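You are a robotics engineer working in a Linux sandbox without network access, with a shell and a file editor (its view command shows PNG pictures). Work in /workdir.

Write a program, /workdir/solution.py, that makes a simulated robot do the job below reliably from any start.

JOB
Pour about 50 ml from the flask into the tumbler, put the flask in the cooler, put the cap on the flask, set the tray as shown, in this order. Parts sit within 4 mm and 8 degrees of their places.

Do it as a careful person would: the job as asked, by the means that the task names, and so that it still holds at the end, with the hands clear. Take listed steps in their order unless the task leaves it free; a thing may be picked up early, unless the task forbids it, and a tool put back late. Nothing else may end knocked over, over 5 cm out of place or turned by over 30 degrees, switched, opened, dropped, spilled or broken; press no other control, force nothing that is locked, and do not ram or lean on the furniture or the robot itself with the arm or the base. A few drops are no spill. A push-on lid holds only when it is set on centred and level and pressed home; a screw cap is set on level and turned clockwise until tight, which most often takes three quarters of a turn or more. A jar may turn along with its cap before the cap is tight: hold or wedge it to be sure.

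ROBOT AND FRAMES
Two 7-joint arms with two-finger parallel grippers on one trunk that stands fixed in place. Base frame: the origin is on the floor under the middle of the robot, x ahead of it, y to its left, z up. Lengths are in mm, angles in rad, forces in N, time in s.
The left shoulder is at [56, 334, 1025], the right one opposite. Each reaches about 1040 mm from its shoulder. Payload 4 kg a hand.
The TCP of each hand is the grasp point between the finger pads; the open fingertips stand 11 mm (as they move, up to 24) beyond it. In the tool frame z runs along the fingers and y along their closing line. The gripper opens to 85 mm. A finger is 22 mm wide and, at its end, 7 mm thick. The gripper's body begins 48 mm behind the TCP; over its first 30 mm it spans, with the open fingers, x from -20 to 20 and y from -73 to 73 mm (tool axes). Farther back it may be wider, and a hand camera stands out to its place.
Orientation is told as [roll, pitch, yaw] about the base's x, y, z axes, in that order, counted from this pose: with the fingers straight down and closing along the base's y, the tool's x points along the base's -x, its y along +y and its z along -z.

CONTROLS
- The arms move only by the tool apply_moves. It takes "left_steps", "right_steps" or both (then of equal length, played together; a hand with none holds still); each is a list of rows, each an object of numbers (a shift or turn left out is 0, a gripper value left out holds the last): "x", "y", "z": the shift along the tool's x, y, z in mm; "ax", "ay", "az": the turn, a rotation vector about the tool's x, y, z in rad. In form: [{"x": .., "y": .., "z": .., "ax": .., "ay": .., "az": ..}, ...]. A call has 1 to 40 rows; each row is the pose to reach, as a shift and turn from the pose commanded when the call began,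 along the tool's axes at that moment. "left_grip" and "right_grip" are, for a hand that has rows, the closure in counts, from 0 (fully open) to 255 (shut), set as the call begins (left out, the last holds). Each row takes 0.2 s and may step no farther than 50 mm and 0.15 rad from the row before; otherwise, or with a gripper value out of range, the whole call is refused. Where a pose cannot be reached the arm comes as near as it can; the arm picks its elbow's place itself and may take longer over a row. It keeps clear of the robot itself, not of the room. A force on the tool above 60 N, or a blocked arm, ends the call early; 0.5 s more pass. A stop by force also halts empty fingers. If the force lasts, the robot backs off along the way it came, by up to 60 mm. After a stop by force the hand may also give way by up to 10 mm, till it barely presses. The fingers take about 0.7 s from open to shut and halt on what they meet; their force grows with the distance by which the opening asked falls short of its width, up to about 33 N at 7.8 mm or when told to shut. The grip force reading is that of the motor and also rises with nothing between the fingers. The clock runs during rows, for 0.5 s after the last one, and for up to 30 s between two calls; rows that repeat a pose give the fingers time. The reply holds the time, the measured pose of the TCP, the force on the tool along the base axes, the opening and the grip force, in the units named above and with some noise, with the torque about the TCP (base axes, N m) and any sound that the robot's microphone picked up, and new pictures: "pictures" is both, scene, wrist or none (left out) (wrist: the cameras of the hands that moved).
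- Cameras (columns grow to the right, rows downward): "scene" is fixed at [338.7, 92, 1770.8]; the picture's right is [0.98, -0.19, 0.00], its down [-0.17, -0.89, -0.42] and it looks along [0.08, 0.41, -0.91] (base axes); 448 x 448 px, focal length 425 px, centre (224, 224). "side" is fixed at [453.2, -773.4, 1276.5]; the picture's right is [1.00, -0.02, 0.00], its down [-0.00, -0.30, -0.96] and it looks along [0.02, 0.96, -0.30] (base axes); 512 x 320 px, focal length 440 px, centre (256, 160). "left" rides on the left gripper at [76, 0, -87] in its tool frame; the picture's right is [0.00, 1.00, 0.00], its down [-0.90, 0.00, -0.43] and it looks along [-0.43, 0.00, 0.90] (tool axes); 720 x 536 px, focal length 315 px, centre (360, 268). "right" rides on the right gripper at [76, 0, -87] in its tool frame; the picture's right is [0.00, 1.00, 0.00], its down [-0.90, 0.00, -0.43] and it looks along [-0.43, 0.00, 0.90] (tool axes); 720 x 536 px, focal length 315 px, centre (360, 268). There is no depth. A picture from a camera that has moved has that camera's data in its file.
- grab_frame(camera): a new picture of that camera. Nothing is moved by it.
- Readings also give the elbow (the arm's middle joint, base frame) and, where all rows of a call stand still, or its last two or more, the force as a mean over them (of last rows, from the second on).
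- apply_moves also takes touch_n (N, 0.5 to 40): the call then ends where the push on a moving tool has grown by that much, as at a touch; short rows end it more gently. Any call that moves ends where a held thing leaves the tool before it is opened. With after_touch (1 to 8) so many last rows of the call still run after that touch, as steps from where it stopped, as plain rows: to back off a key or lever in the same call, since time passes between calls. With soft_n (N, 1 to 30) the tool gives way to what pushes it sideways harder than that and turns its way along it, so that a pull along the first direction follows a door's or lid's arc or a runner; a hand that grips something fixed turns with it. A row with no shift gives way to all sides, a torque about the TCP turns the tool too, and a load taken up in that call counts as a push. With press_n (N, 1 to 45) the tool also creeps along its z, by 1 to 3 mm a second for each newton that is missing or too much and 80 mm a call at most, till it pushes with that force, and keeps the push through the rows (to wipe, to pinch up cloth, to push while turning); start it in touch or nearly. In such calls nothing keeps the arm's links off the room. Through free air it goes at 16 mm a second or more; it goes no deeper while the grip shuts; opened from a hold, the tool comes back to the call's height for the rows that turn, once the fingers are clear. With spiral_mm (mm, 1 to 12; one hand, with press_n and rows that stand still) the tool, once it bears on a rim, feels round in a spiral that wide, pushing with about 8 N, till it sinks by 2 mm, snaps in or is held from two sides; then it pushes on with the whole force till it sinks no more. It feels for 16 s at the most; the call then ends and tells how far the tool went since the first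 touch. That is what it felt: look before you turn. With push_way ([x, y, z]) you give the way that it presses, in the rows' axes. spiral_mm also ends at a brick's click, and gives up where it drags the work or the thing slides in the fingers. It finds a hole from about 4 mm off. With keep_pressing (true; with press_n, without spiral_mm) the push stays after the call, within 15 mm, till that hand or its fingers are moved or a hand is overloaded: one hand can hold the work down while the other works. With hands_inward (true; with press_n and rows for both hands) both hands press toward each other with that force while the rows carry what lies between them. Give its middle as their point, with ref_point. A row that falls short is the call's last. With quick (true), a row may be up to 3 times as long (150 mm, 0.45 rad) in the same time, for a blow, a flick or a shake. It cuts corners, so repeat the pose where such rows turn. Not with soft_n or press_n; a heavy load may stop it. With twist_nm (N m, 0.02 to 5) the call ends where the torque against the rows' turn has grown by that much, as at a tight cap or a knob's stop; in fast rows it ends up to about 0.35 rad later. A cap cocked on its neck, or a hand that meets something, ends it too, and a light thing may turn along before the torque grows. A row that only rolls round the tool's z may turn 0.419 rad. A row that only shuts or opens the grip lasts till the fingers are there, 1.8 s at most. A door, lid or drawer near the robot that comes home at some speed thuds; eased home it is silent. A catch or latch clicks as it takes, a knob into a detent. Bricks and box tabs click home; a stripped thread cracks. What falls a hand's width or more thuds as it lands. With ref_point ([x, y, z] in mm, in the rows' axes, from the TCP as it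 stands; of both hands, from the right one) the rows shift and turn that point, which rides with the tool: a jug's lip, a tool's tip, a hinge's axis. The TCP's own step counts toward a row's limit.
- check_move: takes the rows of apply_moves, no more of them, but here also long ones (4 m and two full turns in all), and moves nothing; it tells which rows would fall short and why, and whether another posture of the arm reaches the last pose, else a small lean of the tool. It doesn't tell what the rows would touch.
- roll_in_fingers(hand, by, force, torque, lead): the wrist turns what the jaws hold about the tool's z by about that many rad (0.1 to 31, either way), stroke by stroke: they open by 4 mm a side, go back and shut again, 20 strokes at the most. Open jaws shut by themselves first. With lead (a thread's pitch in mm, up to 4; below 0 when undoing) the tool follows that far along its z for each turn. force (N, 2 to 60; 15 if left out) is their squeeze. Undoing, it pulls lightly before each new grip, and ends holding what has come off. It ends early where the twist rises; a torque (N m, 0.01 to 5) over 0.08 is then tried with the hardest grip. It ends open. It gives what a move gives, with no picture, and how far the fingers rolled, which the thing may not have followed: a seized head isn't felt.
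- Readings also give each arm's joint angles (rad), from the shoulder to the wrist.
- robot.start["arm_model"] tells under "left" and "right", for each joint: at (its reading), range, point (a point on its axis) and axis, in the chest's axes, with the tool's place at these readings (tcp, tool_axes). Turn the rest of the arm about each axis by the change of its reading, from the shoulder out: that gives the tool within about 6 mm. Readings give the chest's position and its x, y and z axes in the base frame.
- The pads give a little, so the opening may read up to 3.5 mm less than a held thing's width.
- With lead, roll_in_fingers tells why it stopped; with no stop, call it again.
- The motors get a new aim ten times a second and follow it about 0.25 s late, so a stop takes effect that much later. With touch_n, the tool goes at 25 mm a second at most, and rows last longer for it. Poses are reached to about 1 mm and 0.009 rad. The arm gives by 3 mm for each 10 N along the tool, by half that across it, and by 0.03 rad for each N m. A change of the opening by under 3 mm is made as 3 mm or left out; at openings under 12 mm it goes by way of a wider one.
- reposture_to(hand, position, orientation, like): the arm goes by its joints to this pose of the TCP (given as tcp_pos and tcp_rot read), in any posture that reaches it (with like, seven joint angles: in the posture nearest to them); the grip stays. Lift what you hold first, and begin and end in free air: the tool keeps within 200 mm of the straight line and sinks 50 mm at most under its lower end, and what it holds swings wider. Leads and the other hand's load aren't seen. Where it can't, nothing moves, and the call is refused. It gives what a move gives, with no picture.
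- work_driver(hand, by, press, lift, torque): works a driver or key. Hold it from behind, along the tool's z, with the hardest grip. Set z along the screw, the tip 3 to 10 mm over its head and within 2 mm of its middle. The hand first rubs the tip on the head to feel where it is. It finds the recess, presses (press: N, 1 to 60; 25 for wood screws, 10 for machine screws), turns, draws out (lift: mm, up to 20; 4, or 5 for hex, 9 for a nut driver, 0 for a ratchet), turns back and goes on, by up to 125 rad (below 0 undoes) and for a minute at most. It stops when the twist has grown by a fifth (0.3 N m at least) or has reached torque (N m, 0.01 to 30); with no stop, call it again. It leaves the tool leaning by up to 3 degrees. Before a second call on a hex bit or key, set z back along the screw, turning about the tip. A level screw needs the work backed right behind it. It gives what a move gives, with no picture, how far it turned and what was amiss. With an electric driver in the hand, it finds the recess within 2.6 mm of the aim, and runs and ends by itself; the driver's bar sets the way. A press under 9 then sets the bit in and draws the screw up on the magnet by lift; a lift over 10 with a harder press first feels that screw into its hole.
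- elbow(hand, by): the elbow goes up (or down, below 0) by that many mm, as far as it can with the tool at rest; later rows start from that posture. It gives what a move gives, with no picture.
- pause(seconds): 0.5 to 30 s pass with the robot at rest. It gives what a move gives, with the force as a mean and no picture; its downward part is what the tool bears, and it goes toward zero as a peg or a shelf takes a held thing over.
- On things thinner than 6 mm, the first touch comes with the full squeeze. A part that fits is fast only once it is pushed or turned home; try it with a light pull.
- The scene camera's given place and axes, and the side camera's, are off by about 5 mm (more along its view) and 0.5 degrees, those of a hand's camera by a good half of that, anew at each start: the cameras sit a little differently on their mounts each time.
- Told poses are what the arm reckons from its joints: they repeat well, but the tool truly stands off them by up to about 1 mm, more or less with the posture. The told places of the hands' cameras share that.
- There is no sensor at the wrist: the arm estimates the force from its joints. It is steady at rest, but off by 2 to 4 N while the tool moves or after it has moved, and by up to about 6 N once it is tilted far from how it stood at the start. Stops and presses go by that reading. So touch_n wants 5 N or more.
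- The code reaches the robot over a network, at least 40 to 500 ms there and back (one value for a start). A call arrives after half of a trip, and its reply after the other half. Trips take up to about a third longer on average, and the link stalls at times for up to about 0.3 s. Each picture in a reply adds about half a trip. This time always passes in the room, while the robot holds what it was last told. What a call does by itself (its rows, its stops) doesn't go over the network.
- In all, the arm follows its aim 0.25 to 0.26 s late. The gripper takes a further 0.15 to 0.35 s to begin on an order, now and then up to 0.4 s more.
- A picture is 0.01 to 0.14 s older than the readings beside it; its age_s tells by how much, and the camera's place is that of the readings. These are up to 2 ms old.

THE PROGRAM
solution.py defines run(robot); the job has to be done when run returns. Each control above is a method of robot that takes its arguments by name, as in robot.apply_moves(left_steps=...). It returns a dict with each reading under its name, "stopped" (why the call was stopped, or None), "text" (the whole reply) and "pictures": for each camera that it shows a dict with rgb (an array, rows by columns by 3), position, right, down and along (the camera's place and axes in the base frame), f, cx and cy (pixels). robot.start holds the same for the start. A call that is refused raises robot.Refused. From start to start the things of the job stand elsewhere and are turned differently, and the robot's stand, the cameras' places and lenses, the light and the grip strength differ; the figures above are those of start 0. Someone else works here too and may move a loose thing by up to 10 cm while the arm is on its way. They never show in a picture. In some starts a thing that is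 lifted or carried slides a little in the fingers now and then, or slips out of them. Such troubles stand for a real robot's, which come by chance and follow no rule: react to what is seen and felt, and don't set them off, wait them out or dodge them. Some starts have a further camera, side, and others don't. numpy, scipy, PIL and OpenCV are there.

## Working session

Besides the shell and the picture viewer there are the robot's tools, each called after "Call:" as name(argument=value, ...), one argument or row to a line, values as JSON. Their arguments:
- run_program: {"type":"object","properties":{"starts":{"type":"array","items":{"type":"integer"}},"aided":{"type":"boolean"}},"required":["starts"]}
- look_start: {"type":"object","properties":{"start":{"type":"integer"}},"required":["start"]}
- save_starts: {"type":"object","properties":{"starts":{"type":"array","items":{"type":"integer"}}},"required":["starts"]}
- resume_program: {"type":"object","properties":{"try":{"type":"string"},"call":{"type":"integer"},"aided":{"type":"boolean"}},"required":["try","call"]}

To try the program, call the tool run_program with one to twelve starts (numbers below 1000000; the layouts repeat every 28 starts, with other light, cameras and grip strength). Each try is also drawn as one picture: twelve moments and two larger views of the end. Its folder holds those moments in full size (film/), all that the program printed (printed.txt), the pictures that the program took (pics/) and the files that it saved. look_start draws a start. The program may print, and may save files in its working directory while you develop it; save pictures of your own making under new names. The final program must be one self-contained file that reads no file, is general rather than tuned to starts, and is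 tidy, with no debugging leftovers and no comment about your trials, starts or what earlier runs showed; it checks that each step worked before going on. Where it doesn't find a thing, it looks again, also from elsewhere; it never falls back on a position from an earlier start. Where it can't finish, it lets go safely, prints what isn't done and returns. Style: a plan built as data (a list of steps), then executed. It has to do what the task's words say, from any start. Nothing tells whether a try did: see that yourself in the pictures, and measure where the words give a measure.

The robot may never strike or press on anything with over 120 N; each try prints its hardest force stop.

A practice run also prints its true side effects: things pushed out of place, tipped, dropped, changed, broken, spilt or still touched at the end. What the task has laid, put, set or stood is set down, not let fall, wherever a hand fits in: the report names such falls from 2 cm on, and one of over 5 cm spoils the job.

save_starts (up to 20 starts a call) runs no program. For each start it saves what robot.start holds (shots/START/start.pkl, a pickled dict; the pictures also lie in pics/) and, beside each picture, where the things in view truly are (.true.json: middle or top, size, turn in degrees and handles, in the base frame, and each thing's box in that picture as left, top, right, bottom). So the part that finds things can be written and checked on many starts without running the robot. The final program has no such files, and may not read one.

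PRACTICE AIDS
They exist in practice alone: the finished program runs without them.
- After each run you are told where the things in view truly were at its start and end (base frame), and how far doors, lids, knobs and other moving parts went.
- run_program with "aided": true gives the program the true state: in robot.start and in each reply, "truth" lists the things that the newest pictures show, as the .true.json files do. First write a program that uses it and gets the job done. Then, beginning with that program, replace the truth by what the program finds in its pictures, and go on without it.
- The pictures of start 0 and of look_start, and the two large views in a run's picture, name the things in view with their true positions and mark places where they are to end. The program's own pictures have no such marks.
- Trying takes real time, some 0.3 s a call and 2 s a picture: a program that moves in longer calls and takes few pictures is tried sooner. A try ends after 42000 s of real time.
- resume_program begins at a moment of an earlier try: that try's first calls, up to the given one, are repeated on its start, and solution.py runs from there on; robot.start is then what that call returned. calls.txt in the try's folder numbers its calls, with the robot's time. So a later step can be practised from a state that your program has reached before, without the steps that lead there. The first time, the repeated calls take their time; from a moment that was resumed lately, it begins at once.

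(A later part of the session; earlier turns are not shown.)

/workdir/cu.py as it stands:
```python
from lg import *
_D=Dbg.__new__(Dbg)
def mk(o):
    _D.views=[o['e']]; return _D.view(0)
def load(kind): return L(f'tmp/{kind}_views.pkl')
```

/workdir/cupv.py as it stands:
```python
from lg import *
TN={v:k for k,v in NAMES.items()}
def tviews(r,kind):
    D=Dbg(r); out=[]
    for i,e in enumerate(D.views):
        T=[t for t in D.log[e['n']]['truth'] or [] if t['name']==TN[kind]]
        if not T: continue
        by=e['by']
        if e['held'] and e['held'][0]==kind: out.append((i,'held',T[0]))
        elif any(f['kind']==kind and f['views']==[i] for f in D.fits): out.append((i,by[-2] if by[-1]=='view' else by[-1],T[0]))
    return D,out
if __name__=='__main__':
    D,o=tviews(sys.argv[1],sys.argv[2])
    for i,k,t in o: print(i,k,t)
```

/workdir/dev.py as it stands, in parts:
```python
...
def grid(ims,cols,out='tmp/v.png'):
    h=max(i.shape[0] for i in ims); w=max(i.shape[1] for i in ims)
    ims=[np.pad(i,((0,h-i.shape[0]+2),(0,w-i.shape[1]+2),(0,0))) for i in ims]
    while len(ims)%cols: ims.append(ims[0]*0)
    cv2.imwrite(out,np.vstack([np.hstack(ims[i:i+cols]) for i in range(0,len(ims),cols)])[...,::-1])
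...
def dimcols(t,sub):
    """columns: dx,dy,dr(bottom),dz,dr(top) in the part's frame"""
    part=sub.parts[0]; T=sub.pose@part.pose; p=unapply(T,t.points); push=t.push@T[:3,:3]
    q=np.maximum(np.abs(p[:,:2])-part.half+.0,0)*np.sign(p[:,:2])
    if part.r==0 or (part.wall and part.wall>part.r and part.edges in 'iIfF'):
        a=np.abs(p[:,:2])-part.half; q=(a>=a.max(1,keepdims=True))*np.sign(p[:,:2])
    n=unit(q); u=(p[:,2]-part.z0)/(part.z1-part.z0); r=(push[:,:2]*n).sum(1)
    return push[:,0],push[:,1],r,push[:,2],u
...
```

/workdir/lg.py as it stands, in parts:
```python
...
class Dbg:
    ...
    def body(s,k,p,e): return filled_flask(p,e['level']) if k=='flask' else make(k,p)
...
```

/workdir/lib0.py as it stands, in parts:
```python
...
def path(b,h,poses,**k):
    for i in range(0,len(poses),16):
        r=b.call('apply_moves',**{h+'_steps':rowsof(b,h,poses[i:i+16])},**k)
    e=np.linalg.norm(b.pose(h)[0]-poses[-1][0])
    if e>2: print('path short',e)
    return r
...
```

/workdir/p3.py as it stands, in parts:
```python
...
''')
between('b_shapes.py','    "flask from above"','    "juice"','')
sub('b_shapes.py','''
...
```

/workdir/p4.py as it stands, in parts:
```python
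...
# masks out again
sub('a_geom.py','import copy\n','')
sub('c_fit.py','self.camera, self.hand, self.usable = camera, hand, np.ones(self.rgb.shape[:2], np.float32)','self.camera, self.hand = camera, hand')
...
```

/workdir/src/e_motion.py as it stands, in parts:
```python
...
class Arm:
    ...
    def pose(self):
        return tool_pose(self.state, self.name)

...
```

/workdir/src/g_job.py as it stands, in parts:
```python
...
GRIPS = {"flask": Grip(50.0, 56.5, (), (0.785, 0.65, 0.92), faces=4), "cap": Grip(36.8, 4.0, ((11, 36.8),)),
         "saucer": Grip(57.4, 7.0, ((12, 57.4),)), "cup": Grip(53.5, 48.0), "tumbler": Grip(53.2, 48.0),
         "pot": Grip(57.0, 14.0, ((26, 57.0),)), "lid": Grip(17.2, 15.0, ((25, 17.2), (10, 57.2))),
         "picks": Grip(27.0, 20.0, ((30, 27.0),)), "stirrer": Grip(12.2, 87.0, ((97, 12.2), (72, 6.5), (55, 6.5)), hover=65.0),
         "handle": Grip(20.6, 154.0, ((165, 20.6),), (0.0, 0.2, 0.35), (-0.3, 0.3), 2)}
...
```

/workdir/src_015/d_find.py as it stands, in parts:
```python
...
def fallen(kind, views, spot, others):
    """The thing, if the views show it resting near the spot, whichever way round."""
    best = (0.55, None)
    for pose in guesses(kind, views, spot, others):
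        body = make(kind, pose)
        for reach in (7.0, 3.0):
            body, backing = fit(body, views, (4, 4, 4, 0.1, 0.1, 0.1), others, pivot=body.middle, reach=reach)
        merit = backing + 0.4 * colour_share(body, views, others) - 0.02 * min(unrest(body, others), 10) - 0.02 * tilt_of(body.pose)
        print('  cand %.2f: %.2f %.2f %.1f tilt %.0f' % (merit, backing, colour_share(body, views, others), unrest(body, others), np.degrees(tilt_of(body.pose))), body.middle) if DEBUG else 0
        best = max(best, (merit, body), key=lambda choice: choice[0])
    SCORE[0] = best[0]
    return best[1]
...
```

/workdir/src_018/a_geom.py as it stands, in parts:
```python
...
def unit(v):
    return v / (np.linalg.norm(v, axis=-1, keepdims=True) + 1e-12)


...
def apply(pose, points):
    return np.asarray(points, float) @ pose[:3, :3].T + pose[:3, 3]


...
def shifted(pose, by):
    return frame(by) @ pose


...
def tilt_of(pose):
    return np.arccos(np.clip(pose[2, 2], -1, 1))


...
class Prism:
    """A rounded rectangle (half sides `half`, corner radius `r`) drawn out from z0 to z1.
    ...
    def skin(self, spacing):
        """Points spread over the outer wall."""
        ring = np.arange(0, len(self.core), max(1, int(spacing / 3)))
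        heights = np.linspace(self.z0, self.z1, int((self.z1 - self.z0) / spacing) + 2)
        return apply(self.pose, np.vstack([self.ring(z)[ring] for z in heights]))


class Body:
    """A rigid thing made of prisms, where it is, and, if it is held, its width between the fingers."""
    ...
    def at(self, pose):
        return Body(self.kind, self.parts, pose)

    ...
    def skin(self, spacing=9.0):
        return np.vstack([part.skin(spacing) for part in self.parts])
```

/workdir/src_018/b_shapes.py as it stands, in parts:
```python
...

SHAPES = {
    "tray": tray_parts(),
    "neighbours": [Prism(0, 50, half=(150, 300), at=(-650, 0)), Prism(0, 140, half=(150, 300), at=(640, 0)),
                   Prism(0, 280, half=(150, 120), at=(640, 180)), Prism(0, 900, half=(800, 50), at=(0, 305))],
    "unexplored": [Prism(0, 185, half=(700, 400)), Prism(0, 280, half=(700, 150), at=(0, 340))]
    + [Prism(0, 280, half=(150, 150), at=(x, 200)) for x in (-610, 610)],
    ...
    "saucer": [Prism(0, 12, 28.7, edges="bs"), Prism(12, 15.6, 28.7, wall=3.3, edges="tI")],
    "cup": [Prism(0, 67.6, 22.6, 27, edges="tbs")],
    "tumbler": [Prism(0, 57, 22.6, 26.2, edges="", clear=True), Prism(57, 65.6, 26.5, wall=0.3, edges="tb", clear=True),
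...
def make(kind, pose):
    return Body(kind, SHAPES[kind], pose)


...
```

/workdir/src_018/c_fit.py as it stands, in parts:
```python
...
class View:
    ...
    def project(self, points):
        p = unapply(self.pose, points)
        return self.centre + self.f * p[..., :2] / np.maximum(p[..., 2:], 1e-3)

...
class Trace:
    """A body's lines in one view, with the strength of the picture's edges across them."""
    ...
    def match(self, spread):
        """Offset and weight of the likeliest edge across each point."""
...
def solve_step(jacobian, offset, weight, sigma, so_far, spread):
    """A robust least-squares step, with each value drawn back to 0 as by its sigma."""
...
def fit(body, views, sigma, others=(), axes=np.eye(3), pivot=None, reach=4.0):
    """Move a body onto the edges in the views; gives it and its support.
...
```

View /workdir/tmp/v.png

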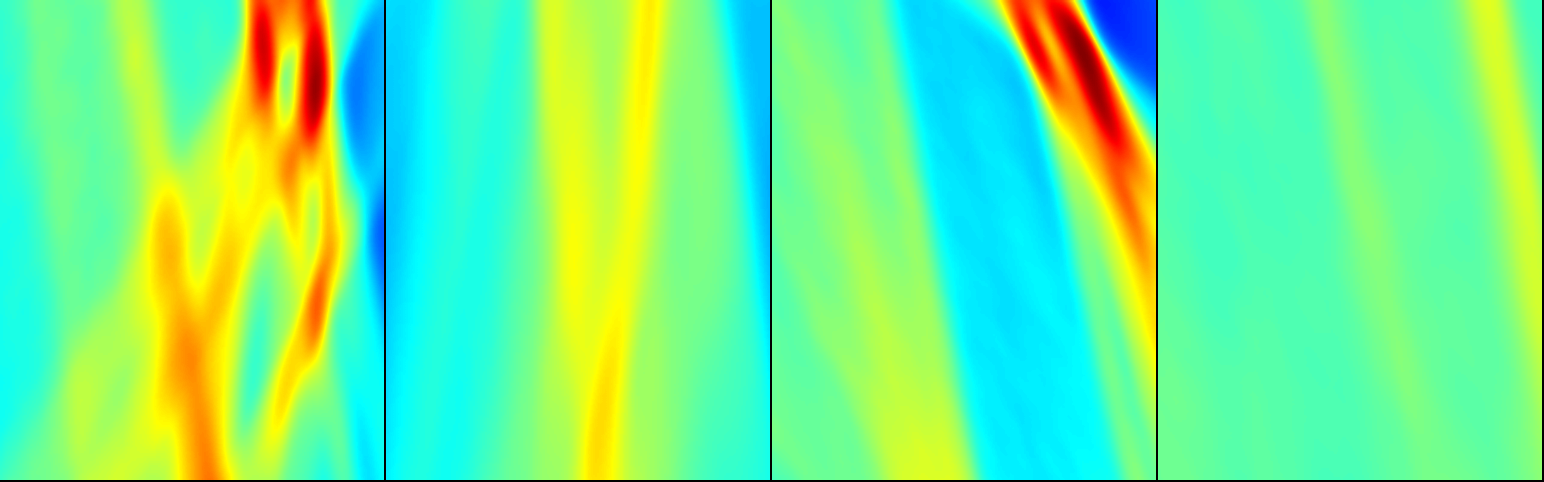

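```bash
cd /workdir && cat src/d_find.py; cat fe.py ev.py | head -80
```

```text
# ---------------------------------------------------------------- finding things by their colours

CELL = 2.0
# The range of each tone, counted from the table's.
COLOURS = {"grey": ((-0.55, 0.28), (-0.05, 0.05), (-0.07, 0.06)),
           "white": ((0.3, 2.0), (-0.04, 0.1), (-0.12, 0.08)),
           "bamboo": ((-0.5, 0.8), (0.13, 0.33), (0.16, 0.48)),
           "brown": ((-1.1, 0.1), (0.17, 0.58), (-0.06, 0.22)),
           "wood": ((-1.9, 0.15), (0.2, 0.65), (-0.1, 0.75)),
           "red": ((-1.5, -0.15), (0.22, 3.0), (-0.06, 0.45)),
           "wine": ((-4.0, -0.45), (0.03, 3.0), (-0.07, 0.25)),
           "blue": ((-4.0, 0.3), (-4.0, 0.05), (-3.0, -0.22)),
           "mint": ((-0.2, 0.9), (-0.22, -0.06), (-0.1, 0.08)),
           "yellow": ((-1.3, 0.8), (0.12, 0.5), (0.5, 5.0))}
# Wood is told from the tray's shadows by its red less that share of its yellow.
SHEARS = {"wood": 0.35}
SOFTNESS = np.array([0.15, 0.04, 0.05], np.float32)


def patch(inner, outer, half=(0, 0), at=(0, 0)):
    """Level points that lie between two distances from a point or from a rectangle's rim."""
    step = 1.0 if max(half) < 50 else CELL
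    x, y = np.meshgrid(*(np.arange(-h - max(outer, 0), h + max(outer, 0) + 0.1, step) for h in half))
    distance = Prism(0, 1, half=half).outside(np.dstack([x, y, 0 * x]))
    return np.dstack([x, y])[(distance >= inner) & (distance <= outer)] + at


# What tells each kind: (colour, weight, height, where).
SIGNS = {
    "tray": [("bamboo", 1, 12, patch(-90, -3, (145, 90))), ("bamboo", -1, 12, patch(6, 26, (145, 90)))],
    "table": [("grey", 1, 0, patch(-30, -4, (460, 225))), ("grey", -1, 0, patch(2, 12, (460, 225)))],
    "leaflet": [("white", 0.5, 8, patch(-9, 0, (208, 4), (0, 6))), ("white", -0.5, 0, patch(-9, 0, (208, 4), (0, -8))),
                ("white", 0.5, 60, np.vstack([patch(-9, 0, (4, 20), (x, 30)) for x in (-204, 204)])),
                ("white", -0.5, 60, np.vstack([patch(-9, 0, (4, 20), (x, 30)) for x in (-218, 218)]))],
    "block": [("bamboo", 1, 32, patch(-40, -2, (38, 85))), ("bamboo", -0.7, 32, patch(12, 22, (38, 85))),
              ("brown", 0.5, 170, patch(-9, 0, (6, 38), (-18, 0)))],
    "saucer": [("brown", 1, 14, patch(0, 27)), ("brown", -1, 14, patch(33, 38))],
    "lid": [("brown", 1, 11, patch(0, 27)), ("brown", -1, 11, patch(33, 38))],
    "cup": [("blue", 1, 60, patch(23, 26)), ("blue", -0.7, 68, patch(30, 35))],
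    "tumbler": [("red", 1.6, 61, patch(26, 27)), ("red", -1, 61, patch(32, 36))],
    "pot": [("mint", 1.2, 35, patch(26, 28)), ("mint", -0.7, 36, patch(32, 36))],
    "picks": [("white", 1.4, 38, patch(11.5, 13)), ("white", -0.7, 39, patch(17, 21)), ("white", -0.7, 50, patch(0, 6))],
    "cap": [("white", 1, 16, patch(0, 17)), ("white", -1, 16, patch(22, 27))],
    "juice": [("wine", 1, 0, patch(0, 22)), ("wine", -0.7, 0, patch(32, 38)), ("grey", -0.4, 0, patch(0, 22)),
              ("grey", 0.4, 0, patch(38, 46))],
    "handle": [("brown", 1.2, 170, patch(-9, 0, (6, 38))), ("brown", -1, 170, patch(10, 16, (6, 38)))],
    "stirrer": [("yellow", 1.2, 100, patch(0, 4.5)), ("yellow", -1, 100, patch(9, 13))],
}


def learn_grey(views, spots=None):
    """Take the table's colour from these spots on it, or else from the brighter pixels."""
    for camera in {view.camera for view in views}:
        tones = []
        for view in (view for view in views if view.camera is camera):
            free = view.uncovered(())
            if spots is None:
                low, high = np.percentile(view.tones[..., 0], (60, 85))
                tones.append(view.tones[(view.tones[..., 0] > low) & (view.tones[..., 0] < high) & (free > 0)])
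            else:
                pixels = view.project(spots)[None]
                tones.append(view.sample(view.tones, pixels)[view.sample(free, pixels) > 0.9])
        camera.grey = np.median(np.vstack(tones), axis=0)


def likeness(view, colour):
    low, high = np.array(COLOURS[colour], np.float32).T
    tones = view.tones - view.camera.grey
    tones[..., 1] -= SHEARS.get(colour, 0) * tones[..., 2]
    return np.clip(0.5 + np.minimum(tones - low, high - tones) / SOFTNESS, 0, 1).prod(-1)


def search(kind, views, middle, half, yaws=(0.0,), covers=(), count=1):
    """The best (merit, body) by colour, within `half` of the pose `middle` and turned from it by one of the yaws."""
    rim = int(max(np.linalg.norm(sign[3], axis=1).max() for sign in SIGNS[kind]) / CELL) + 2
    x, y = np.meshgrid(*(np.arange(-int(h / CELL) - rim, int(h / CELL) + rim + 1) * CELL for h in half))
    free = [view.uncovered(covers) for view in views]
    alike = {colour: [likeness(view, colour) * mask for view, mask in zip(views, free)]
             for colour in {sign[0] for sign in SIGNS[kind]}}
    layers = {}
    for colour, height in {(sign[0], sign[2]) for sign in SIGNS[kind]}:
        pixels = [view.project(apply(middle, np.dstack([x, y, 0 * x + height]))) for view in views]
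        layers[colour, height] = [sum(view.sample(image, where) for view, image, where in zip(views, images, pixels))
                                  for images in (alike[colour], free)]
    merit = np.zeros((len(yaws), *x.shape), np.float32)
    for i, yaw in enumerate(yaws):
        for colour, weight, height, points in SIGNS[kind]:
            cells = np.rint(points @ upright(0, 0, 0, yaw)[:2, :2].T / CELL).astype(int) + rim
            kernel = np.zeros((2 * rim + 1,) * 2, np.float32)
            np.add.at(kernel, (cells[:, 1], cells[:, 0]), 1 / len(cells))
            hits, seen = (cv2.filter2D(layer, -1, kernel) for layer in layers[colour, height])
            merit[i] += weight * hits / (seen + 0.2)
    inner = np.s_[rim:-rim, rim:-rim]
    best, turn, x, y = merit.max(0)[inner], merit.argmax(0)[inner], x[inner], y[inner]
    taken = np.zeros(best.shape, np.uint8)
    for body in covers:
        cells = (unapply(middle, apply(body.pose, body.skin(20.0)))[:, :2] - (x[0, 0], y[0, 0])) / CELL
        cv2.fillConvexPoly(taken, cv2.convexHull(cells.astype(np.int32)), 1)
    best[cv2.dilate(taken, np.ones((9, 9))) > 0] = -9
    out = []
    for _ in range(count):
        at = np.unravel_index(best.argmax(), best.shape)
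        out.append((float(best[at]), make(kind, middle @ upright(x[at], y[at], 0, yaws[turn[at]]))))
        best[np.hypot(x - x[at], y - y[at]) < rim * CELL * 0.7] = -9
    return out


def best_views(body, views, others, count=4):
    """The views that show most of a body."""
    def shown(view):
        points = body.lines(view.eye, [*others, view.hand] if view.hand else others)[:, :3]
        return view.shows(view.project(points)).sum() / np.linalg.norm(view.eye - body.pos)
    return sorted(views, key=shown, reverse=True)[:count]


def candidates(kind, views, middle, half, others):
    """(merit by colour, support by edges, body) for the likeliest places of a thing that stands on `middle`'s plane."""
    turns = np.arange({"block": 48, "handle": 24}.get(kind, 1)) * np.pi / 24
    if kind == "juice":
        found = [(merit, body.at(body.pose @ upright(0, 0, 0, yaw))) for level in (40, 52, 64, 76)
                 for merit, body in search(kind, views, raised(middle, level), half, turns, others, 2)
                 for yaw in (0, 0.52, 1.05)]
    else:
        found = search(kind, views, middle, half, turns, others, 5)
    sigma = (5, 5, 6 if kind == "juice" else 0, 0, 0, {"juice": 0.15, "block": 0.05, "handle": 0.05}.get(kind, 0))
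    out = []
    for merit, body in found:
        if merit > 0.25:
            chosen = best_views(body, views, others)
            body, backing = fit(body, chosen, sigma, others, reach=7.0)
            rival = {"saucer": "lid", "lid": "saucer"}.get(kind)
            if not rival or fit(make(rival, body.pose), chosen, sigma, others)[1] < backing:
                out.append((merit, backing, body))
    return sorted(out, key=lambda choice: -choice[0] - 2 * choice[1])


# ---------------------------------------------------------------- finding a thing that has fallen

HUES = {"stirrer": "yellow", "handle": "wood", "saucer": "wood", "lid": "wood", "cap": "white", "picks": "white",
        "pot": "mint"}
VOXEL = 2.5
SPACE = np.array([320.0, 320.0, 200.0])


def carve(colour, views, corner, others):
    """For each voxel of the space from that corner, how well the views agree that it has the colour."""
    points = corner + np.moveaxis(np.indices((SPACE / VOXEL).astype(int)), 0, -1) * VOXEL
    hits, seen = [], []
    for view in views:
        free, pixels = view.uncovered(()), view.project(points.reshape(len(points), -1, 3))
        hits.append(view.sample(likeness(view, colour) * free, pixels).reshape(points.shape[:3]))
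        seen.append(view.sample(free, pixels).reshape(points.shape[:3]))
    likely, volume = sum(hits) > 1.2, np.zeros(points.shape[:3])
    weight = np.full(likely.sum(), 0.5)
    for view, hit, shown in zip(views, hits, seen):
        open_to = ~np.any([other.hides(points[likely], view.eye, 1.5) for other in others], axis=0)
        volume[likely] += open_to * hit[likely]
        weight += open_to * shown[likely]
    volume[likely] = (volume[likely] / weight) ** 3
    return np.pad(volume[1:-1, 1:-1, 1:-1], 1)


def fillings(kind, volume, corner, count):
    """The distinct poses in which the thing best fills the volume, found by climbing from random ones."""
    rng = np.random.default_rng(0)
    body = make(kind, np.eye(4))
    cloud = rng.uniform(body.skin().min(0) - 8, body.skin().max(0) + 8, (4000, 3))
    depth = body.distance(cloud)
    inner, outer = cloud[depth < -0.5][:60], cloud[(depth > 4) & (depth < 8)][:60]
    middle = inner.mean(0)
    probes = np.vstack([inner, outer]) - middle
    weights = np.r_[[1 / len(inner)] * len(inner), [-0.6 / len(outer)] * len(outer)]

    def merit(places, turns):
        cells = np.rint((places[:, None] + probes @ turns.transpose(0, 2, 1) - corner) / VOXEL).astype(int)
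        return volume[tuple(np.clip(cells, 0, np.array(volume.shape) - 1).T)].T @ weights

    cells = rng.choice(volume.size, 30000, p=(volume.ravel() + 1e-12) / (volume + 1e-12).sum())
    turns = Rotation.random(len(cells), rng).as_matrix()
    places = corner + np.transpose(np.unravel_index(cells, volume.shape)) * VOXEL
    places -= (turns @ (rng.choice(inner, len(cells)) - middle)[..., None])[..., 0]
    best = np.argsort(-merit(places, turns))[:400]
    places, turns, merits = places[best], turns[best], merit(places[best], turns[best])
    for spread in np.geomspace(8, 0.7, 300):
        new_places = places + rng.normal(0, spread / 2, places.shape)
        new_turns = Rotation.from_rotvec(rng.normal(0, spread / 40, places.shape)).as_matrix() @ turns
        new_merits = merit(new_places, new_turns)
        up = new_merits > merits
        places[up], turns[up], merits[up] = new_places[up], new_turns[up], new_merits[up]
    out = []
    for i in np.argsort(-merits):
        pose = frame(places[i], turns[i]) @ frame(-middle)
        if len(out) < count and merits[i] > 0.05 and all(gap(pose, other) > 10 for other in out):
            out.append(pose)
    return out


def colour_share(body, views, others):
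    """How much of what shows of the thing has its colour."""
    points = apply(body.pose, body.parts[0].skin(5.0) if body.kind in ("handle", "picks") else body.skin(5.0))
    points += 0.15 * (points.mean(0) - points)
    hits, seen = 0.0, 10.0
    for view in views:
        pixels = view.project(points[~np.any([other.hides(points, view.eye, 1.5) for other in others], axis=0)])[None]
        if pixels.size:
            free = view.uncovered(())
            hits += view.sample(likeness(view, HUES[body.kind]) * free, pixels).sum()
            seen += view.sample(free, pixels).sum()
    return hits / seen


def unrest(body, others):
    """By how many mm the thing floats, is sunk in the table, or has its middle outside of what it rests on."""
    points = apply(body.pose, body.skin(5.0))
    room = np.min([points[:, 2] - TABLE] + [np.maximum(other.distance(points), 0) for other in others], axis=0)
    resting = cv2.convexHull(points[room < room.min() + 3, :2].astype(np.float32))
    outside = -cv2.pointPolygonTest(resting, tuple(points[:, :2].mean(0)), True)
    return max(0.0, abs(room.min()) - 1.5) + max(0.0, outside - 3) / 3


def guesses(kind, views, spot, others):
    """Poses in which a fallen thing may lie: by the space that its colour fills, and level on the table or the tray."""
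    corner = np.array([*(spot[:2] - SPACE[:2] / 2), TABLE - VOXEL])
    volume = carve(HUES[kind], views, corner, others)
    if kind == "handle":
        bars = [fit(make("bar", pose), views, (4, 4, 4, 0.15, 0.15, 0.15), others, reach=6.0)[0]
                for pose in fillings("bar", volume, corner, 4)]
        poses = [bar.pose @ upright(0, 0, 0, roll) @ frame(rot=(np.pi / 2, 0, 0)) @ frame((0, 0, -165))
                 for bar in bars for roll in np.arange(0, 2 * np.pi, 0.04)]
        poses = [pose for pose in poses if pose[2, 3] > TABLE - 15]
        return sorted(poses, key=lambda pose: -support([Trace(view, make(kind, pose), others, 3) for view in views]))[:8]
    poses = fillings(kind, volume, corner, 8)
    level = [body.pose for height in (0, 8, 16)
             for _, body in search(kind, views, upright(*spot[:2], TABLE + height), SPACE[:2] / 2, covers=others[1:], count=2)]
    level += [upright(*apply(pose, (0, 0, 8))[:2], TABLE + height) for pose in poses[:2] for height in (0, 8)]
    return poses + level + [pose @ frame((0, 0, 16), (np.pi, 0, 0)) for pose in level if kind in ("cap", "saucer")]


def fallen(kind, views, spot, others):
    """(merit, body) for the likeliest way in which the thing rests near the spot."""
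    def tried(pose, tilt=0.1):
        body = make(kind, pose)
        for reach in (7.0, 3.0):
            body, backing = fit(body, views, (4, 4, 4, tilt, tilt, 0.1), others, pivot=body.middle, reach=reach)
        return backing + 0.4 * colour_share(body, views, others) - 0.02 * min(unrest(body, others), 10) - 0.5 * tilt, body

    merit, body = max(map(tried, guesses(kind, views, spot, others)), key=first, default=(0.0, None))
    if body is None:
        return merit, body
    choices = [(merit, body), tried(turned(body.pose, body.pose[:3, 0] * np.pi, body.middle))]
    choices += [tried(upright(*body.pos, yaw_of(body.pose)), 0.0) for _, body in choices if tilt_of(body.pose) < 0.12]
    return max(choices, key=first)
from dr import *
import dev,time,multiprocessing as mp
cv2.setNumThreads(1)
def job(a):
    run,k=a; D,E=CACHE[run]; e=E[k]; T=e['truth']; o=f"{run[4:]} {e['kind']} v{e['views'][0]} true tilt {T and T['tilt']}:"
    N=len(e['views'])//2
    for st,idx in enumerate((e['views'][:N],e['views'])):
        V=[D.view(i) for i in idx]; t=time.time()
        spot=e['lost'][:3,3] if st==0 or not T else np.array(T['centre'])
        sc,b=fallen(e['kind'],V,spot,V[0].things)
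        o+=(' none' if b is None else ' err %.0f tilt %.0f s%.2f'%(np.linalg.norm(b.middle-T['centre']) if T else -1,np.degrees(tilt_of(b.pose)),sc))+' (%.0fs) |'%(time.time()-t)
    return o
runs=[a for a in sys.argv[1:] if a[0]=='0']; kinds=[a for a in sys.argv[1:] if a in NAME]; dev.DEBUG='-v' in sys.argv
CACHE={r:events(r) for r in runs}
J=[(r,k) for r in runs for k,e in enumerate(CACHE[r][1]) if not kinds or e['kind'] in kinds]
J.sort(key=lambda a:CACHE[a[0]][1][a[1]]['kind'])
for o in (map(job,J) if dev.DEBUG else mp.Pool(2).imap(job,J)): print(o,flush=True)
from lg import *
import sys
def around(r,name,a=4,b=3):
    D=Dbg(r); L=D.log
    for n in [e['n'] for e in L if 'left the tool' in str(e['extra'])]:
        print(r,n)
        for e in L[n-a:n+b]:
            if e['control']!='apply_moves': continue
            T=[(t['centre'],t['tilt']) for t in e['truth'] or [] if name in t['name']]
            print('  ',e['n'],'/'.join(e['by'][-4:-1]),e['rows'],e['pose'][:3,3],e['open'],str(e['extra'].get('stopped',''))[:18],e['extra'].get('heard',''),T)
if __name__=='__main__':
    for r,k in zip(sys.argv[1::2],sys.argv[2::2]): around(r,k)
```

```bash
cd /workdir && cat > t1.py <<'E'
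from cu import *
O=[o for o in load('cup') if o['k'] in('close_on','take')]
V=[]
for o in O:
    f=[f for f in o['F'] if f['kind']=='cup'][-1]
    if np.linalg.norm(f['after'][:2,3]-o['t']['centre'][:2])<3: V.append((mk(o),f['after'],o))
def model(d):
    return [Prism(d['b'][1],d['B'][1],d['b'][0],d['B'][0],edges="b"),Prism(8,50,d['s'][0],d['s'][1],edges="s"),Prism(d['B'][1],d['t'][1],d['B'][0],d['t'][0],edges="tb"),Prism(d['t'][1],d['i'][1],d['i'][0]+.3,wall=.3,edges="i")]
d=dict(b=[22.8,0.2],s=[23.3,26.5],B=[27.1,57.5],t=[27.3,67.1],i=[24.9,68.])
for it in range(3):
    acc={k:[] for k in d}; S=[]; E=[]
    for v,p,o in V:
        b=Body('cup',model(d),p); others=[t for t in v.things if t.kind!='cup']
        b.pose=p.copy(); b.pose[2,3]=740
        b,s=fit(b,[v],(2.5,2.5,0.4,0,0,0),others); S.append(s); E.append(b.pos-[*o['t']['centre'][:2],740])
        for k,i,c in (('b',0,'b'),('s',1,'s'),('B',2,'b'),('t',2,'t'),('i',3,'i')):
            sub=Sub(b,i,c); t=Trace(v,sub,others,4)
            if len(t):
                off,w=t.match(1.5); _,_,r,z,u=dimcols(t,sub)
                acc[k].append(np.c_[r*(1-u),r*u,off,w] if k=='s' else np.c_[r,z,off,w])
    for k in d:
        a=np.vstack(acc[k]); st=solve_step(a[:,:2],a[:,2],a[:,3],np.array([.5,.5]),np.zeros(2),1.5)[0]
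        print(k,np.array(d[k])+st,'n %d supp %.2f'%(len(a)/len(V),np.mean(a[:,3]*np.exp(-.5*(a[:,2]/.9)**2))),end=' | '); d[k]=list(np.array(d[k])+st)
    print('\n',np.mean(S),np.mean(E,0),np.std(E,0))
E
python t1.py
```

```text
b [23.   1.2] n 7 supp 0.56 | s [23.2 26.6] n 17 supp 0.48 | B [27.1 57.3] n 11 supp 0.83 | t [27.1 67.5] n 56 supp 0.78 | i [24.9 68. ] n 52 supp 0.87 | 
 0.7288697222978991 [-0.2  0.1 -0.1] [0.5 0.6 0.1]
b [23.2  1.8] n 7 supp 0.58 | s [23.  26.6] n 14 supp 0.48 | B [27.1 57.1] n 12 supp 0.83 | t [27.  67.6] n 56 supp 0.86 | i [24.9 68. ] n 52 supp 0.87 | 
 0.7715927369838298 [-0.3  0.1 -0.1] [0.5 0.6 0.2]
b [23.2  2. ] n 8 supp 0.60 | s [22.8 26.5] n 7 supp 0.52 | B [27.1 57. ] n 12 supp 0.84 | t [27.  67.6] n 56 supp 0.87 | i [24.9 68. ] n 52 supp 0.88 | 
 0.7896979512722566 [-0.3  0.1 -0.1] [0.5 0.6 0.2]
```

```bash
cd /workdir && cat > wt.py <<'E'
from cu import *
import multiprocessing as mp
cv2.setNumThreads(1)
M={'old':SHAPES['cup'],
 'new':[Prism(0,57.1,22.7,27,edges="s"),Prism(57.1,67.7,27,wall=2.1,edges="tib")],
 'newb':[Prism(0,57.1,22.7,27,edges="sb"),Prism(57.1,67.7,27,wall=2.1,edges="tib")],
 'rim':[Prism(0,57.1,22.7,27,edges=""),Prism(57.1,67.7,27,wall=2.1,edges="tib")]}
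def one(o,kind,parts):
    v=mk(o); F=[f for f in o['F'] if f['kind']==kind and f['by']=='watch']
    if len(F)<2: return None
    hand=v.hand.pose; body=Body(kind,parts,F[0]['before'])
    pinch = apply(body.pose, (0, 0, min(GRIPS[body.kind].tip + 15, (GRIPS[body.kind].tip + body.height) / 2)))
    across = unit(np.cross(hand[:3, 1], body.pose[:3, 2]))
    axes = np.c_[across, np.cross(body.pose[:3, 2], across), body.pose[:3, 2]]
    st,b=fit(body,[v],np.array([0.6, 0.4, 0.3, 0.006, 0.012, 0.006]),(),axes,pinch,2.)
    sl,r=fit(body,[v],(1.5, 0.5, 4, 0.012, 0.05, 0.012), (), axes, pinch, 9.0)
    ch=sl if r>max(.35,b+.12) else st if b>.3 else body
    e=lambda x:np.r_[apply(x.pose,(0,0,34))-o['t']['centre'],np.degrees(tilt_of(x.pose))-o['t']['tilt']]
    return b,r,ch is sl,e(st),e(sl),e(ch)
def job(a): return one(O[a[0]],KIND,M[a[1]])
def report(names):
    for m in names:
        R=mp.Pool(2).map(job,[(i,m) for i in range(len(O))]); I=[i for i,r in enumerate(R) if r]; R=[r for r in R if r]
        b=np.array([r[0] for r in R]); s=np.array([r[1] for r in R]); 
        print(m,len(R),'backing',np.percentile(b,[5,50,95]).round(2).tolist(),'rival-b',np.percentile(s-b,[5,50,95,100]).round(2).tolist(),'slid',sum(r[2] for r in R))
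        for k,n in ((3,'steady'),(4,'slid'),(5,'chosen')):
            E=np.array([r[k] for r in R]); print('  ',n,'mean',E.mean(0),'p90',np.percentile(np.abs(E),90,axis=0),'max',np.abs(E).max(0))
        for i,r in zip(I,R):
            if np.linalg.norm(r[5][:3])>2.6 or abs(r[5][3])>3: print('    ',O[i]['r'],O[i]['i'],'%.2f %.2f'%r[:2],r[2],r[5],'tilt',O[i]['t']['tilt'])
if __name__=='__main__':
    KIND='cup'; O=[o for o in load('cup') if o['k']=='held']; report(M)
E
python wt.py
```

```text
old 160 backing [0.47, 0.63, 0.77] rival-b [-0.03, 0.03, 0.21, 0.37] slid 25
   steady mean [-0.1 -0.1  0.2  0.1] p90 [1.  0.9 1.1 0.7] max [2.1 1.5 2.1 2.1]
   slid mean [-0.   0.   0.1  0.7] p90 [1.8 1.3 1.6 2.3] max [3.2 2.4 2.6 4.6]
   chosen mean [-0.  -0.1  0.2  0.2] p90 [1.1 1.2 1.1 0.8] max [3.1 2.3 2.2 3.1]
     013_start35 46 0.53 0.78 True [-0.3  0.5  1.2  3.1] tilt 0
     016_start110 57 0.56 0.70 True [3.1 0.  0.6 3. ] tilt 0
     016_start95 40 0.55 0.60 False [-1.5  1.2 -2.1 -0.7] tilt 1
     016_start95 42 0.58 0.61 False [-2.1  1.5 -1.1  0.3] tilt 0
     017_start5 65 0.57 0.69 True [ 2.7 -2.1  1.7  1.9] tilt 0
     019_start5 93 0.49 0.63 True [ 2.1 -2.3  1.8  2.7] tilt 0
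     019_start5 96 0.55 0.69 True [ 1.5 -1.4  2.2 -0.5] tilt 1
new 160 backing [0.63, 0.73, 0.85] rival-b [-0.02, 0.01, 0.13, 0.15] slid 10
   steady mean [-0.  -0.1  0.2  0.1] p90 [1.  1.1 1.  0.8] max [2.  1.9 2.1 1.6]
   slid mean [ 0.1 -0.1  0.3  0.5] p90 [1.2 1.2 1.1 1.4] max [2.3 2.1 2.2 2.1]
   chosen mean [ 0.  -0.1  0.3  0.2] p90 [1.1 1.1 1.  0.8] max [2.  1.9 2.1 2.1]
     016_start95 40 0.66 0.73 False [-1.7  1.3 -2.1 -0.9] tilt 1
     016_start95 42 0.65 0.72 False [-2.   1.5 -1.1  0.3] tilt 0
newb 160 backing [0.63, 0.73, 0.85] rival-b [-0.03, 0.01, 0.09, 0.15] slid 5
   steady mean [-0.1 -0.1  0.2  0.1] p90 [1.  1.1 0.9 0.7] max [2.  1.8 2.  1.6]
   slid mean [-0.1 -0.   0.2  0.4] p90 [1.1 1.1 1.  1.5] max [2.4 2.1 1.6 2.5]
   chosen mean [-0.1 -0.1  0.2  0.1] p90 [1.  1.1 0.9 0.7] max [2.  1.8 2.  1.9]
     016_start95 40 0.67 0.71 False [-1.4  1.3 -2.  -0.7] tilt 1
     016_start95 42 0.67 0.73 False [-2.   1.5 -1.1  0.2] tilt 0
rim 160 backing [0.66, 0.78, 0.85] rival-b [-0.01, 0.01, 0.08, 0.15] slid 4
   steady mean [-0.  -0.1  0.3  0.1] p90 [1.  1.1 0.9 0.7] max [2.  1.8 2.1 1.5]
   slid mean [ 0.2 -0.1  0.4  0.4] p90 [1.1 1.1 1.1 1.3] max [1.6 2.  2.2 2.2]
   chosen mean [-0.  -0.1  0.2  0.1] p90 [0.9 1.1 0.9 0.7] max [2.  1.8 2.1 1.5]
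     016_start95 40 0.76 0.78 False [-1.7  1.3 -2.1 -0.9] tilt 1
     016_start95 42 0.73 0.74 False [-2.   1.5 -1.1  0.3] tilt 0
```

```bash
cd /workdir && cat > t1.py <<'E'
import wt
from wt import *
wt.KIND='tumbler'; wt.O=[o for o in load('tumbler') if o['k']=='held']; M['t']=SHAPES['tumbler']; report(['t'])
ims=[]
for o in [o for o in load('tumbler') if o['r'] in('019_start5','016_start100') and o['k'] in('close_on','held','inspect')]:
    v=mk(o); f=[f for f in o['F'] if f['kind']=='tumbler'][0]; b=make('tumbler',f['after'])
    px=v.project(apply(b.pose,b.skin())); c=(px.min(0)+px.max(0))/2; s=int((px.max(0)-px.min(0)).max()*1.15)
    im=cv2.getRectSubPix(enh(v.rgb),(s,s),tuple(map(float,c))); im=cv2.resize(im,(390,390),interpolation=cv2.INTER_CUBIC)[::-1,::-1].copy()
    ims.append(im)
grid([ims[k] for k in (0,1,3,5,6,7,9,-1)],4)
E
python t1.py
```

```text
t 172 backing [0.53, 0.71, 0.76] rival-b [-0.01, 0.01, 0.19, 0.25] slid 15
   steady mean [0.2 0.  0.5 0.1] p90 [1.5 1.2 1.4 0.6] max [ 2.3  2.  14.2  1. ]
   slid mean [0.2 0.  0.2 0.4] p90 [1.3 1.  1.3 1.3] max [ 2.2  2.  10.1  3.1]
   chosen mean [0.2 0.  0.4 0.2] p90 [1.2 1.  1.2 0.8] max [ 2.2  2.  10.1  2.2]
     016_start100 48 0.29 0.53 True [ 0.8  0.3 10.1  1.1] tilt 0
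     016_start100 49 0.34 0.53 True [ 0.2  0.6 10.  -0.5] tilt 1
     016_start100 50 0.27 0.52 True [ 0.4  0.9  9.8 -0.4] tilt 1
     016_start100 51 0.37 0.53 True [ 0.4  0.5 10.1  1.3] tilt 0
     016_start110 67 0.72 0.70 False [1.7 2.  0.2 0.1] tilt 0
     016_start96 12 0.63 0.81 True [-0.  -0.7 -4.6  2.2] tilt 0
     016_start96 65 0.53 0.64 False [-2.   1.  -3.4  0.2] tilt 0
     016_start96 71 0.51 0.72 True [-1.4 -1.6 -3.1 -1.5] tilt 2
     016_start96 72 0.56 0.73 True [-2.2 -1.8 -3.9 -1.5] tilt 2
     016_start96 74 0.58 0.70 False [-1.9 -1.9 -2.6 -0.5] tilt 3
```

View /workdir/tmp/v.png

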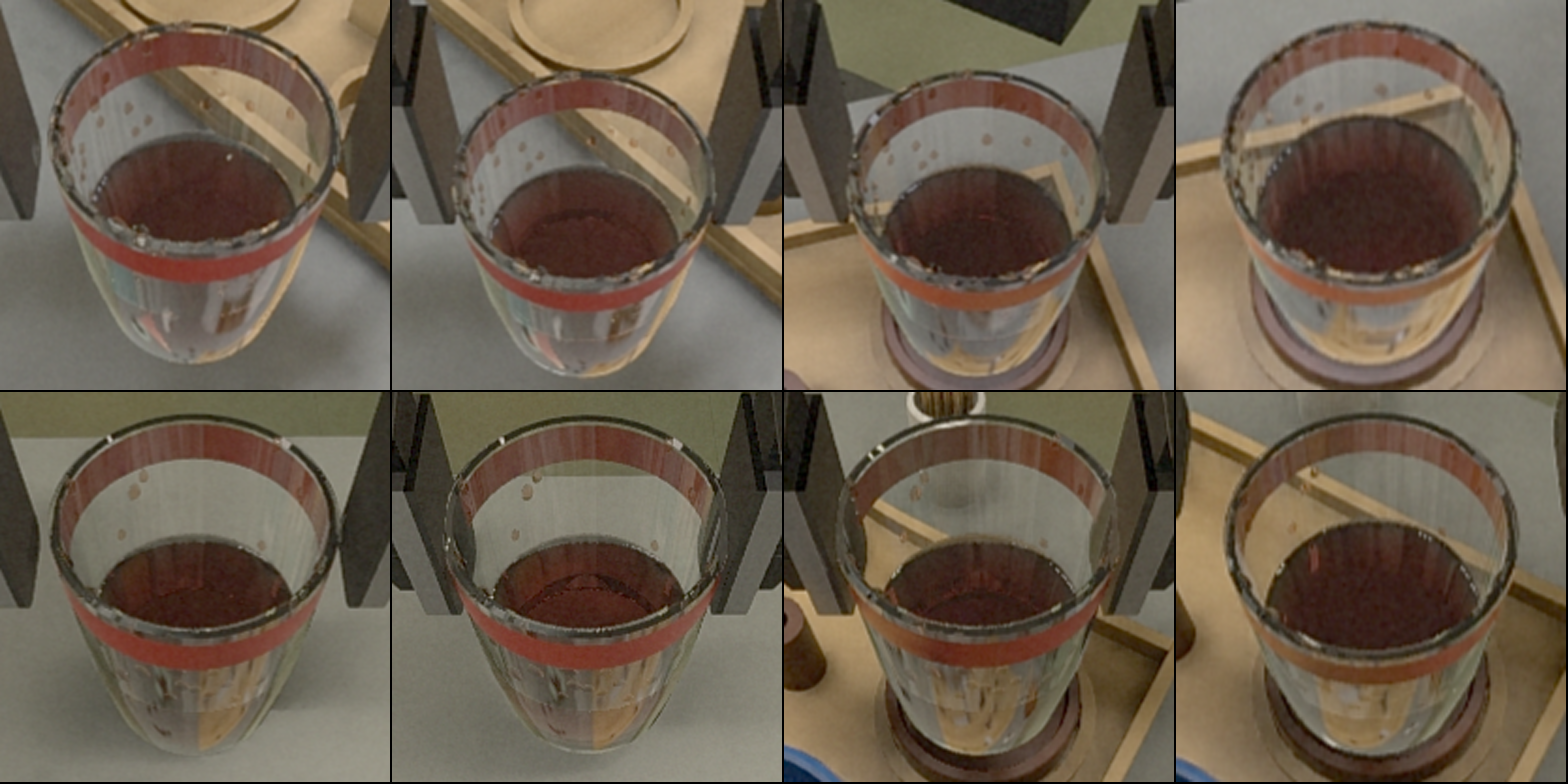

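```bash
cd /workdir && cat > coll.py <<'E'
from cupv import *
out={k:[] for k in ('cup','tumbler','saucer','pot','lid','picks','cap','stirrer','handle','flask')}
for r in sorted(os.listdir('runs')):
    if r[:3]<'012' or not os.path.exists(f'runs/{r}/dbg.pkl'): continue
    D=Dbg(r)
    for i,e in enumerate(D.views):
        F=[f for f in D.fits if f['views']==[i]]
        for kind in out:
            T=[t for t in D.log[e['n']]['truth'] or [] if t['name']==TN[kind]]
            held=e['held'] and e['held'][0]==kind; FF=[f for f in F if f['kind']==kind]
            if not T or not (held or FF): continue
            ref=(e['hand']@e['held'][1])[:3,3] if held else FF[0]['before'][:3,3]
            t=min(T,key=lambda t:np.linalg.norm((np.array(t['centre'])-ref)*(1,1,.2)))
            by=e['by']; out[kind].append(dict(r=r,i=i,k='held' if held else by[-2] if by[-1]=='view' else by[-1],t=t,e=e,F=F,by=D.log[e['n']]['by']))
for k in out: pickle.dump(out[k],open(f'tmp/{k}_views.pkl','wb')); print(k,len(out[k]),end=', ')
E
python coll.py
python - <<'E'
import sys; sys.path.insert(0,'/workdir')
from ed import *
sub('b_shapes.py' if 'SHAPES = {' in open('/workdir/src/b_shapes.py').read() else 'a_geom.py','''"cup": [Prism(0, 67.6, 22.6, 27, edges="tbs")],''','''"cup": [Prism(0, 57.1, 22.7, 27, edges=""), Prism(57.1, 67.7, 27, wall=2.1, edges="tib")],''')
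E
cat > wt.py <<'E'
from cu import *
import multiprocessing as mp
cv2.setNumThreads(1)
def setup(o,kind):
    v=mk(o); F=[f for f in o['F'] if f['kind']==kind and f['by']=='watch']
    if len(F)<2: return None
    hand=v.hand.pose; body=make(kind,F[0]['before'])
    pinch = apply(body.pose, (0, 0, min(GRIPS[body.kind].tip + 15, (GRIPS[body.kind].tip + body.height) / 2)))
    across = unit(np.cross(hand[:3, 1], body.pose[:3, 2]))
    axes = np.c_[across, np.cross(body.pose[:3, 2], across), body.pose[:3, 2]]
    return v,body,axes,pinch,F[0]['sigma'][0]/.6
def one(o):
    s=setup(o,KIND)
    if not s: return None
    v,body,axes,pinch,doubt=s
    if doubt>1 or tilt_of(body.pose)>.2: return None
    R=[fit(body,[v],np.array([0.6, 0.4, 0.3, 0.006, 0.012, 0.006]),(),axes,pinch,2.)]
    R+=[fit(body.at(shifted(body.pose,-axes[:,2]*d)),[v],(1.5, 0.5, 4, 0.012, 0.05, 0.012), (), axes, pinch, 9.0) for d in (0,10)]
    e=lambda x:np.r_[x.middle-o['t']['centre'],np.degrees(tilt_of(x.pose))-o['t']['tilt']]
    return [(s,e(b)) for b,s in R+[(body,0)]]
def job(i): return one(O[i])
def choose(r,mode):
    st,a,b,p=r
    sl=a if mode==0 or b[0]<a[0]+.04 else b
    return sl if sl[0]>max(.35,st[0]+.12) else st if st[0]>.3 else p
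if __name__=='__main__':
  for KIND in sys.argv[1:]:
    O=[o for o in load(KIND) if o['k']=='held']
    R=mp.Pool(2).map(job,range(len(O))); I=[i for i,r in enumerate(R) if r]; R=[r for r in R if r]
    print(KIND,len(R),'backing',np.percentile([r[0][0] for r in R],[5,50,95]).round(2).tolist())
    for mode in (0,1):
        E=np.array([choose(r,mode)[1] for r in R]); print('  ',mode,'med',np.median(E,0),'p90',np.percentile(np.abs(E),90,axis=0),'max',np.abs(E).max(0),'bad',(np.linalg.norm(E[:,:3],axis=1)>3.2).sum())
    n=0
    for i,r in zip(I,R):
        a,b=choose(r,0),choose(r,1)
        if max(np.linalg.norm(a[1][:3]),np.linalg.norm(b[1][:3]))>3.2 and n<7:
            n+=1; print('    ',O[i]['r'],O[i]['i'],' '.join('%.2f %s'%(s,e.round().astype(int).tolist()) for s,e in r[:3]).replace(', ',','),'tilt',O[i]['t']['tilt'])
E
python wt.py cup tumbler saucer pot lid picks cap stirrer handle
```

```text
cup 333, tumbler 525, saucer 804, pot 351, lid 392, picks 373, cap 457, stirrer 866, handle 340, flask 774, cup 160 backing [0.66, 0.78, 0.85]
   0 med [ 0.1 -0.2  0.1  0.2] p90 [0.9 1.1 0.8 0.7] max [2.  1.8 2.2 1.5] bad 0
   1 med [ 0.1 -0.2  0.1  0.2] p90 [0.9 1.1 0.8 0.7] max [2.  1.8 2.2 1.5] bad 0
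tumbler 172 backing [0.53, 0.71, 0.76]
   0 med [0.3 0.  0.3 0.2] p90 [1.2 1.  1.2 0.8] max [ 2.2  2.  10.1  2.2] bad 9
   1 med [0.3 0.  0.3 0.2] p90 [1.2 1.  1.1 0.8] max [2.7 2.  4.6 2.3] bad 8
     013_start30 9 0.61 [1,0,1,0] 0.67 [-1,0,-1,3] 0.74 [-3,-1,-4,2] tilt 0
     016_start100 48 0.29 [1,0,14,0] 0.53 [1,0,10,1] 0.74 [1,0,0,0] tilt 0
     016_start100 49 0.34 [1,1,14,0] 0.53 [0,1,10,0] 0.78 [0,1,0,0] tilt 1
     016_start100 50 0.27 [2,1,14,0] 0.52 [0,1,10,0] 0.77 [0,1,0,0] tilt 1
     016_start100 51 0.37 [2,1,14,1] 0.53 [0,1,10,1] 0.76 [0,1,0,0] tilt 0
     016_start96 12 0.63 [1,0,0,1] 0.81 [0,-1,-5,2] 0.80 [0,-1,-5,2] tilt 0
     016_start96 13 0.67 [0,-1,0,0] 0.71 [1,-2,0,-2] 0.80 [-1,0,-5,-2] tilt 2
saucer 369 backing [0.37, 0.71, 0.79]
   0 med [-0.4 -0.1  0.   0.2] p90 [1.2 1.  0.8 0.7] max [2.1 1.6 2.2 1.2] bad 0
   1 med [-0.4 -0.1  0.   0.2] p90 [1.2 1.  0.8 0.7] max [2.1 1.6 2.2 1.2] bad 0
pot 164 backing [0.56, 0.7, 0.78]
   0 med [-0.   0.1  0.3  0.2] p90 [1.  1.2 0.9 0.8] max [1.7 1.7 1.6 1.1] bad 0
   1 med [-0.   0.1  0.3  0.2] p90 [1.  1.2 0.9 0.8] max [1.7 1.7 1.6 1.1] bad 0
lid 154 backing [0.59, 0.68, 0.75]
   0 med [ 0.   0.  -0.1  0.2] p90 [1.1 1.  0.9 0.5] max [1.6 2.2 3.1 2.8] bad 1
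   1 med [ 0.   0.  -0.1  0.2] p90 [1.  1.  0.9 0.5] max [1.9 1.7 3.1 2.8] bad 2
     013_start30 70 0.64 [-1,0,3,-1] 0.69 [-1,-1,-1,-1] 0.72 [-1,-1,-2,-1] tilt 1
     015_start60 94 0.58 [-2,-2,1,0] 0.65 [-2,-2,-1,1] 0.73 [-2,-2,-3,0] tilt 0
picks 167 backing [0.31, 0.63, 0.77]
   0 med [-0.  -0.   0.5  0.2] p90 [1.1 1.3 5.6 5.3] max [ 5.5  2.  11.2 14.7] bad 24
   1 med [ 0.  -0.   0.4  0.2] p90 [1.1 1.3 5.4 5.3] max [ 4.4  2.2 10.2 14.8] bad 24
     013_start30 77 0.44 [0,0,1,-1] 0.59 [0,1,1,1] 0.64 [0,-2,-4,1] tilt 1
     013_start74 72 0.47 [1,1,0,0] 0.51 [-1,1,-1,2] 0.65 [-2,1,-9,5] tilt 0
     015_start31 104 0.30 [-6,-1,0,-1] 0.38 [-3,-1,-5,2] 0.44 [-4,-1,-9,3] tilt 1
     018_start35 119 0.36 [1,-1,7,0] 0.58 [0,0,5,3] 0.62 [0,-1,-3,0] tilt 0
     018_start35 120 0.37 [0,0,7,-1] 0.52 [0,1,5,-3] 0.52 [-1,-1,-3,-1] tilt 3
     018_start35 121 0.48 [1,0,7,0] 0.55 [0,-1,5,0] 0.54 [0,-2,1,-1] tilt 3
     018_start35 122 0.30 [0,0,8,0] 0.64 [0,1,6,-3] 0.64 [-1,0,3,-2] tilt 3
cap 148 backing [0.51, 0.68, 0.77]
   0 med [ 0.  -0.   0.2  0.2] p90 [1.  0.9 0.7 0.7] max [1.8 1.6 1.1 2.7] bad 0
   1 med [ 0.  -0.   0.2  0.2] p90 [1.  0.9 0.7 0.7] max [1.8 1.6 1.1 2.7] bad 0
stirrer 291 backing [0.49, 0.69, 0.8]
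   0 med [ 0.  -0.1 -0.5  0.2] p90 [1.1 1.1 1.1 0.8] max [1.9 2.  2.6 3.1] bad 0
   1 med [ 0.  -0.1 -0.5  0.2] p90 [1.1 1.1 1.1 0.8] max [ 2.8  2.  10.2  3.1] bad 1
     017_start3 106 0.26 [1,0,-1,-1] 0.41 [1,0,-1,-1] 0.45 [3,0,-10,1] tilt 1
handle 136 backing [0.54, 0.63, 0.68]
   0 med [-0.2  0.1  0.4  0.2] p90 [0.9 1.1 1.  0.6] max [1.7 1.7 1.6 0.8] bad 0
   1 med [-0.2  0.1  0.4  0.2] p90 [0.9 1.1 1.  0.6] max [1.7 1.7 1.6 0.8] bad 0
```

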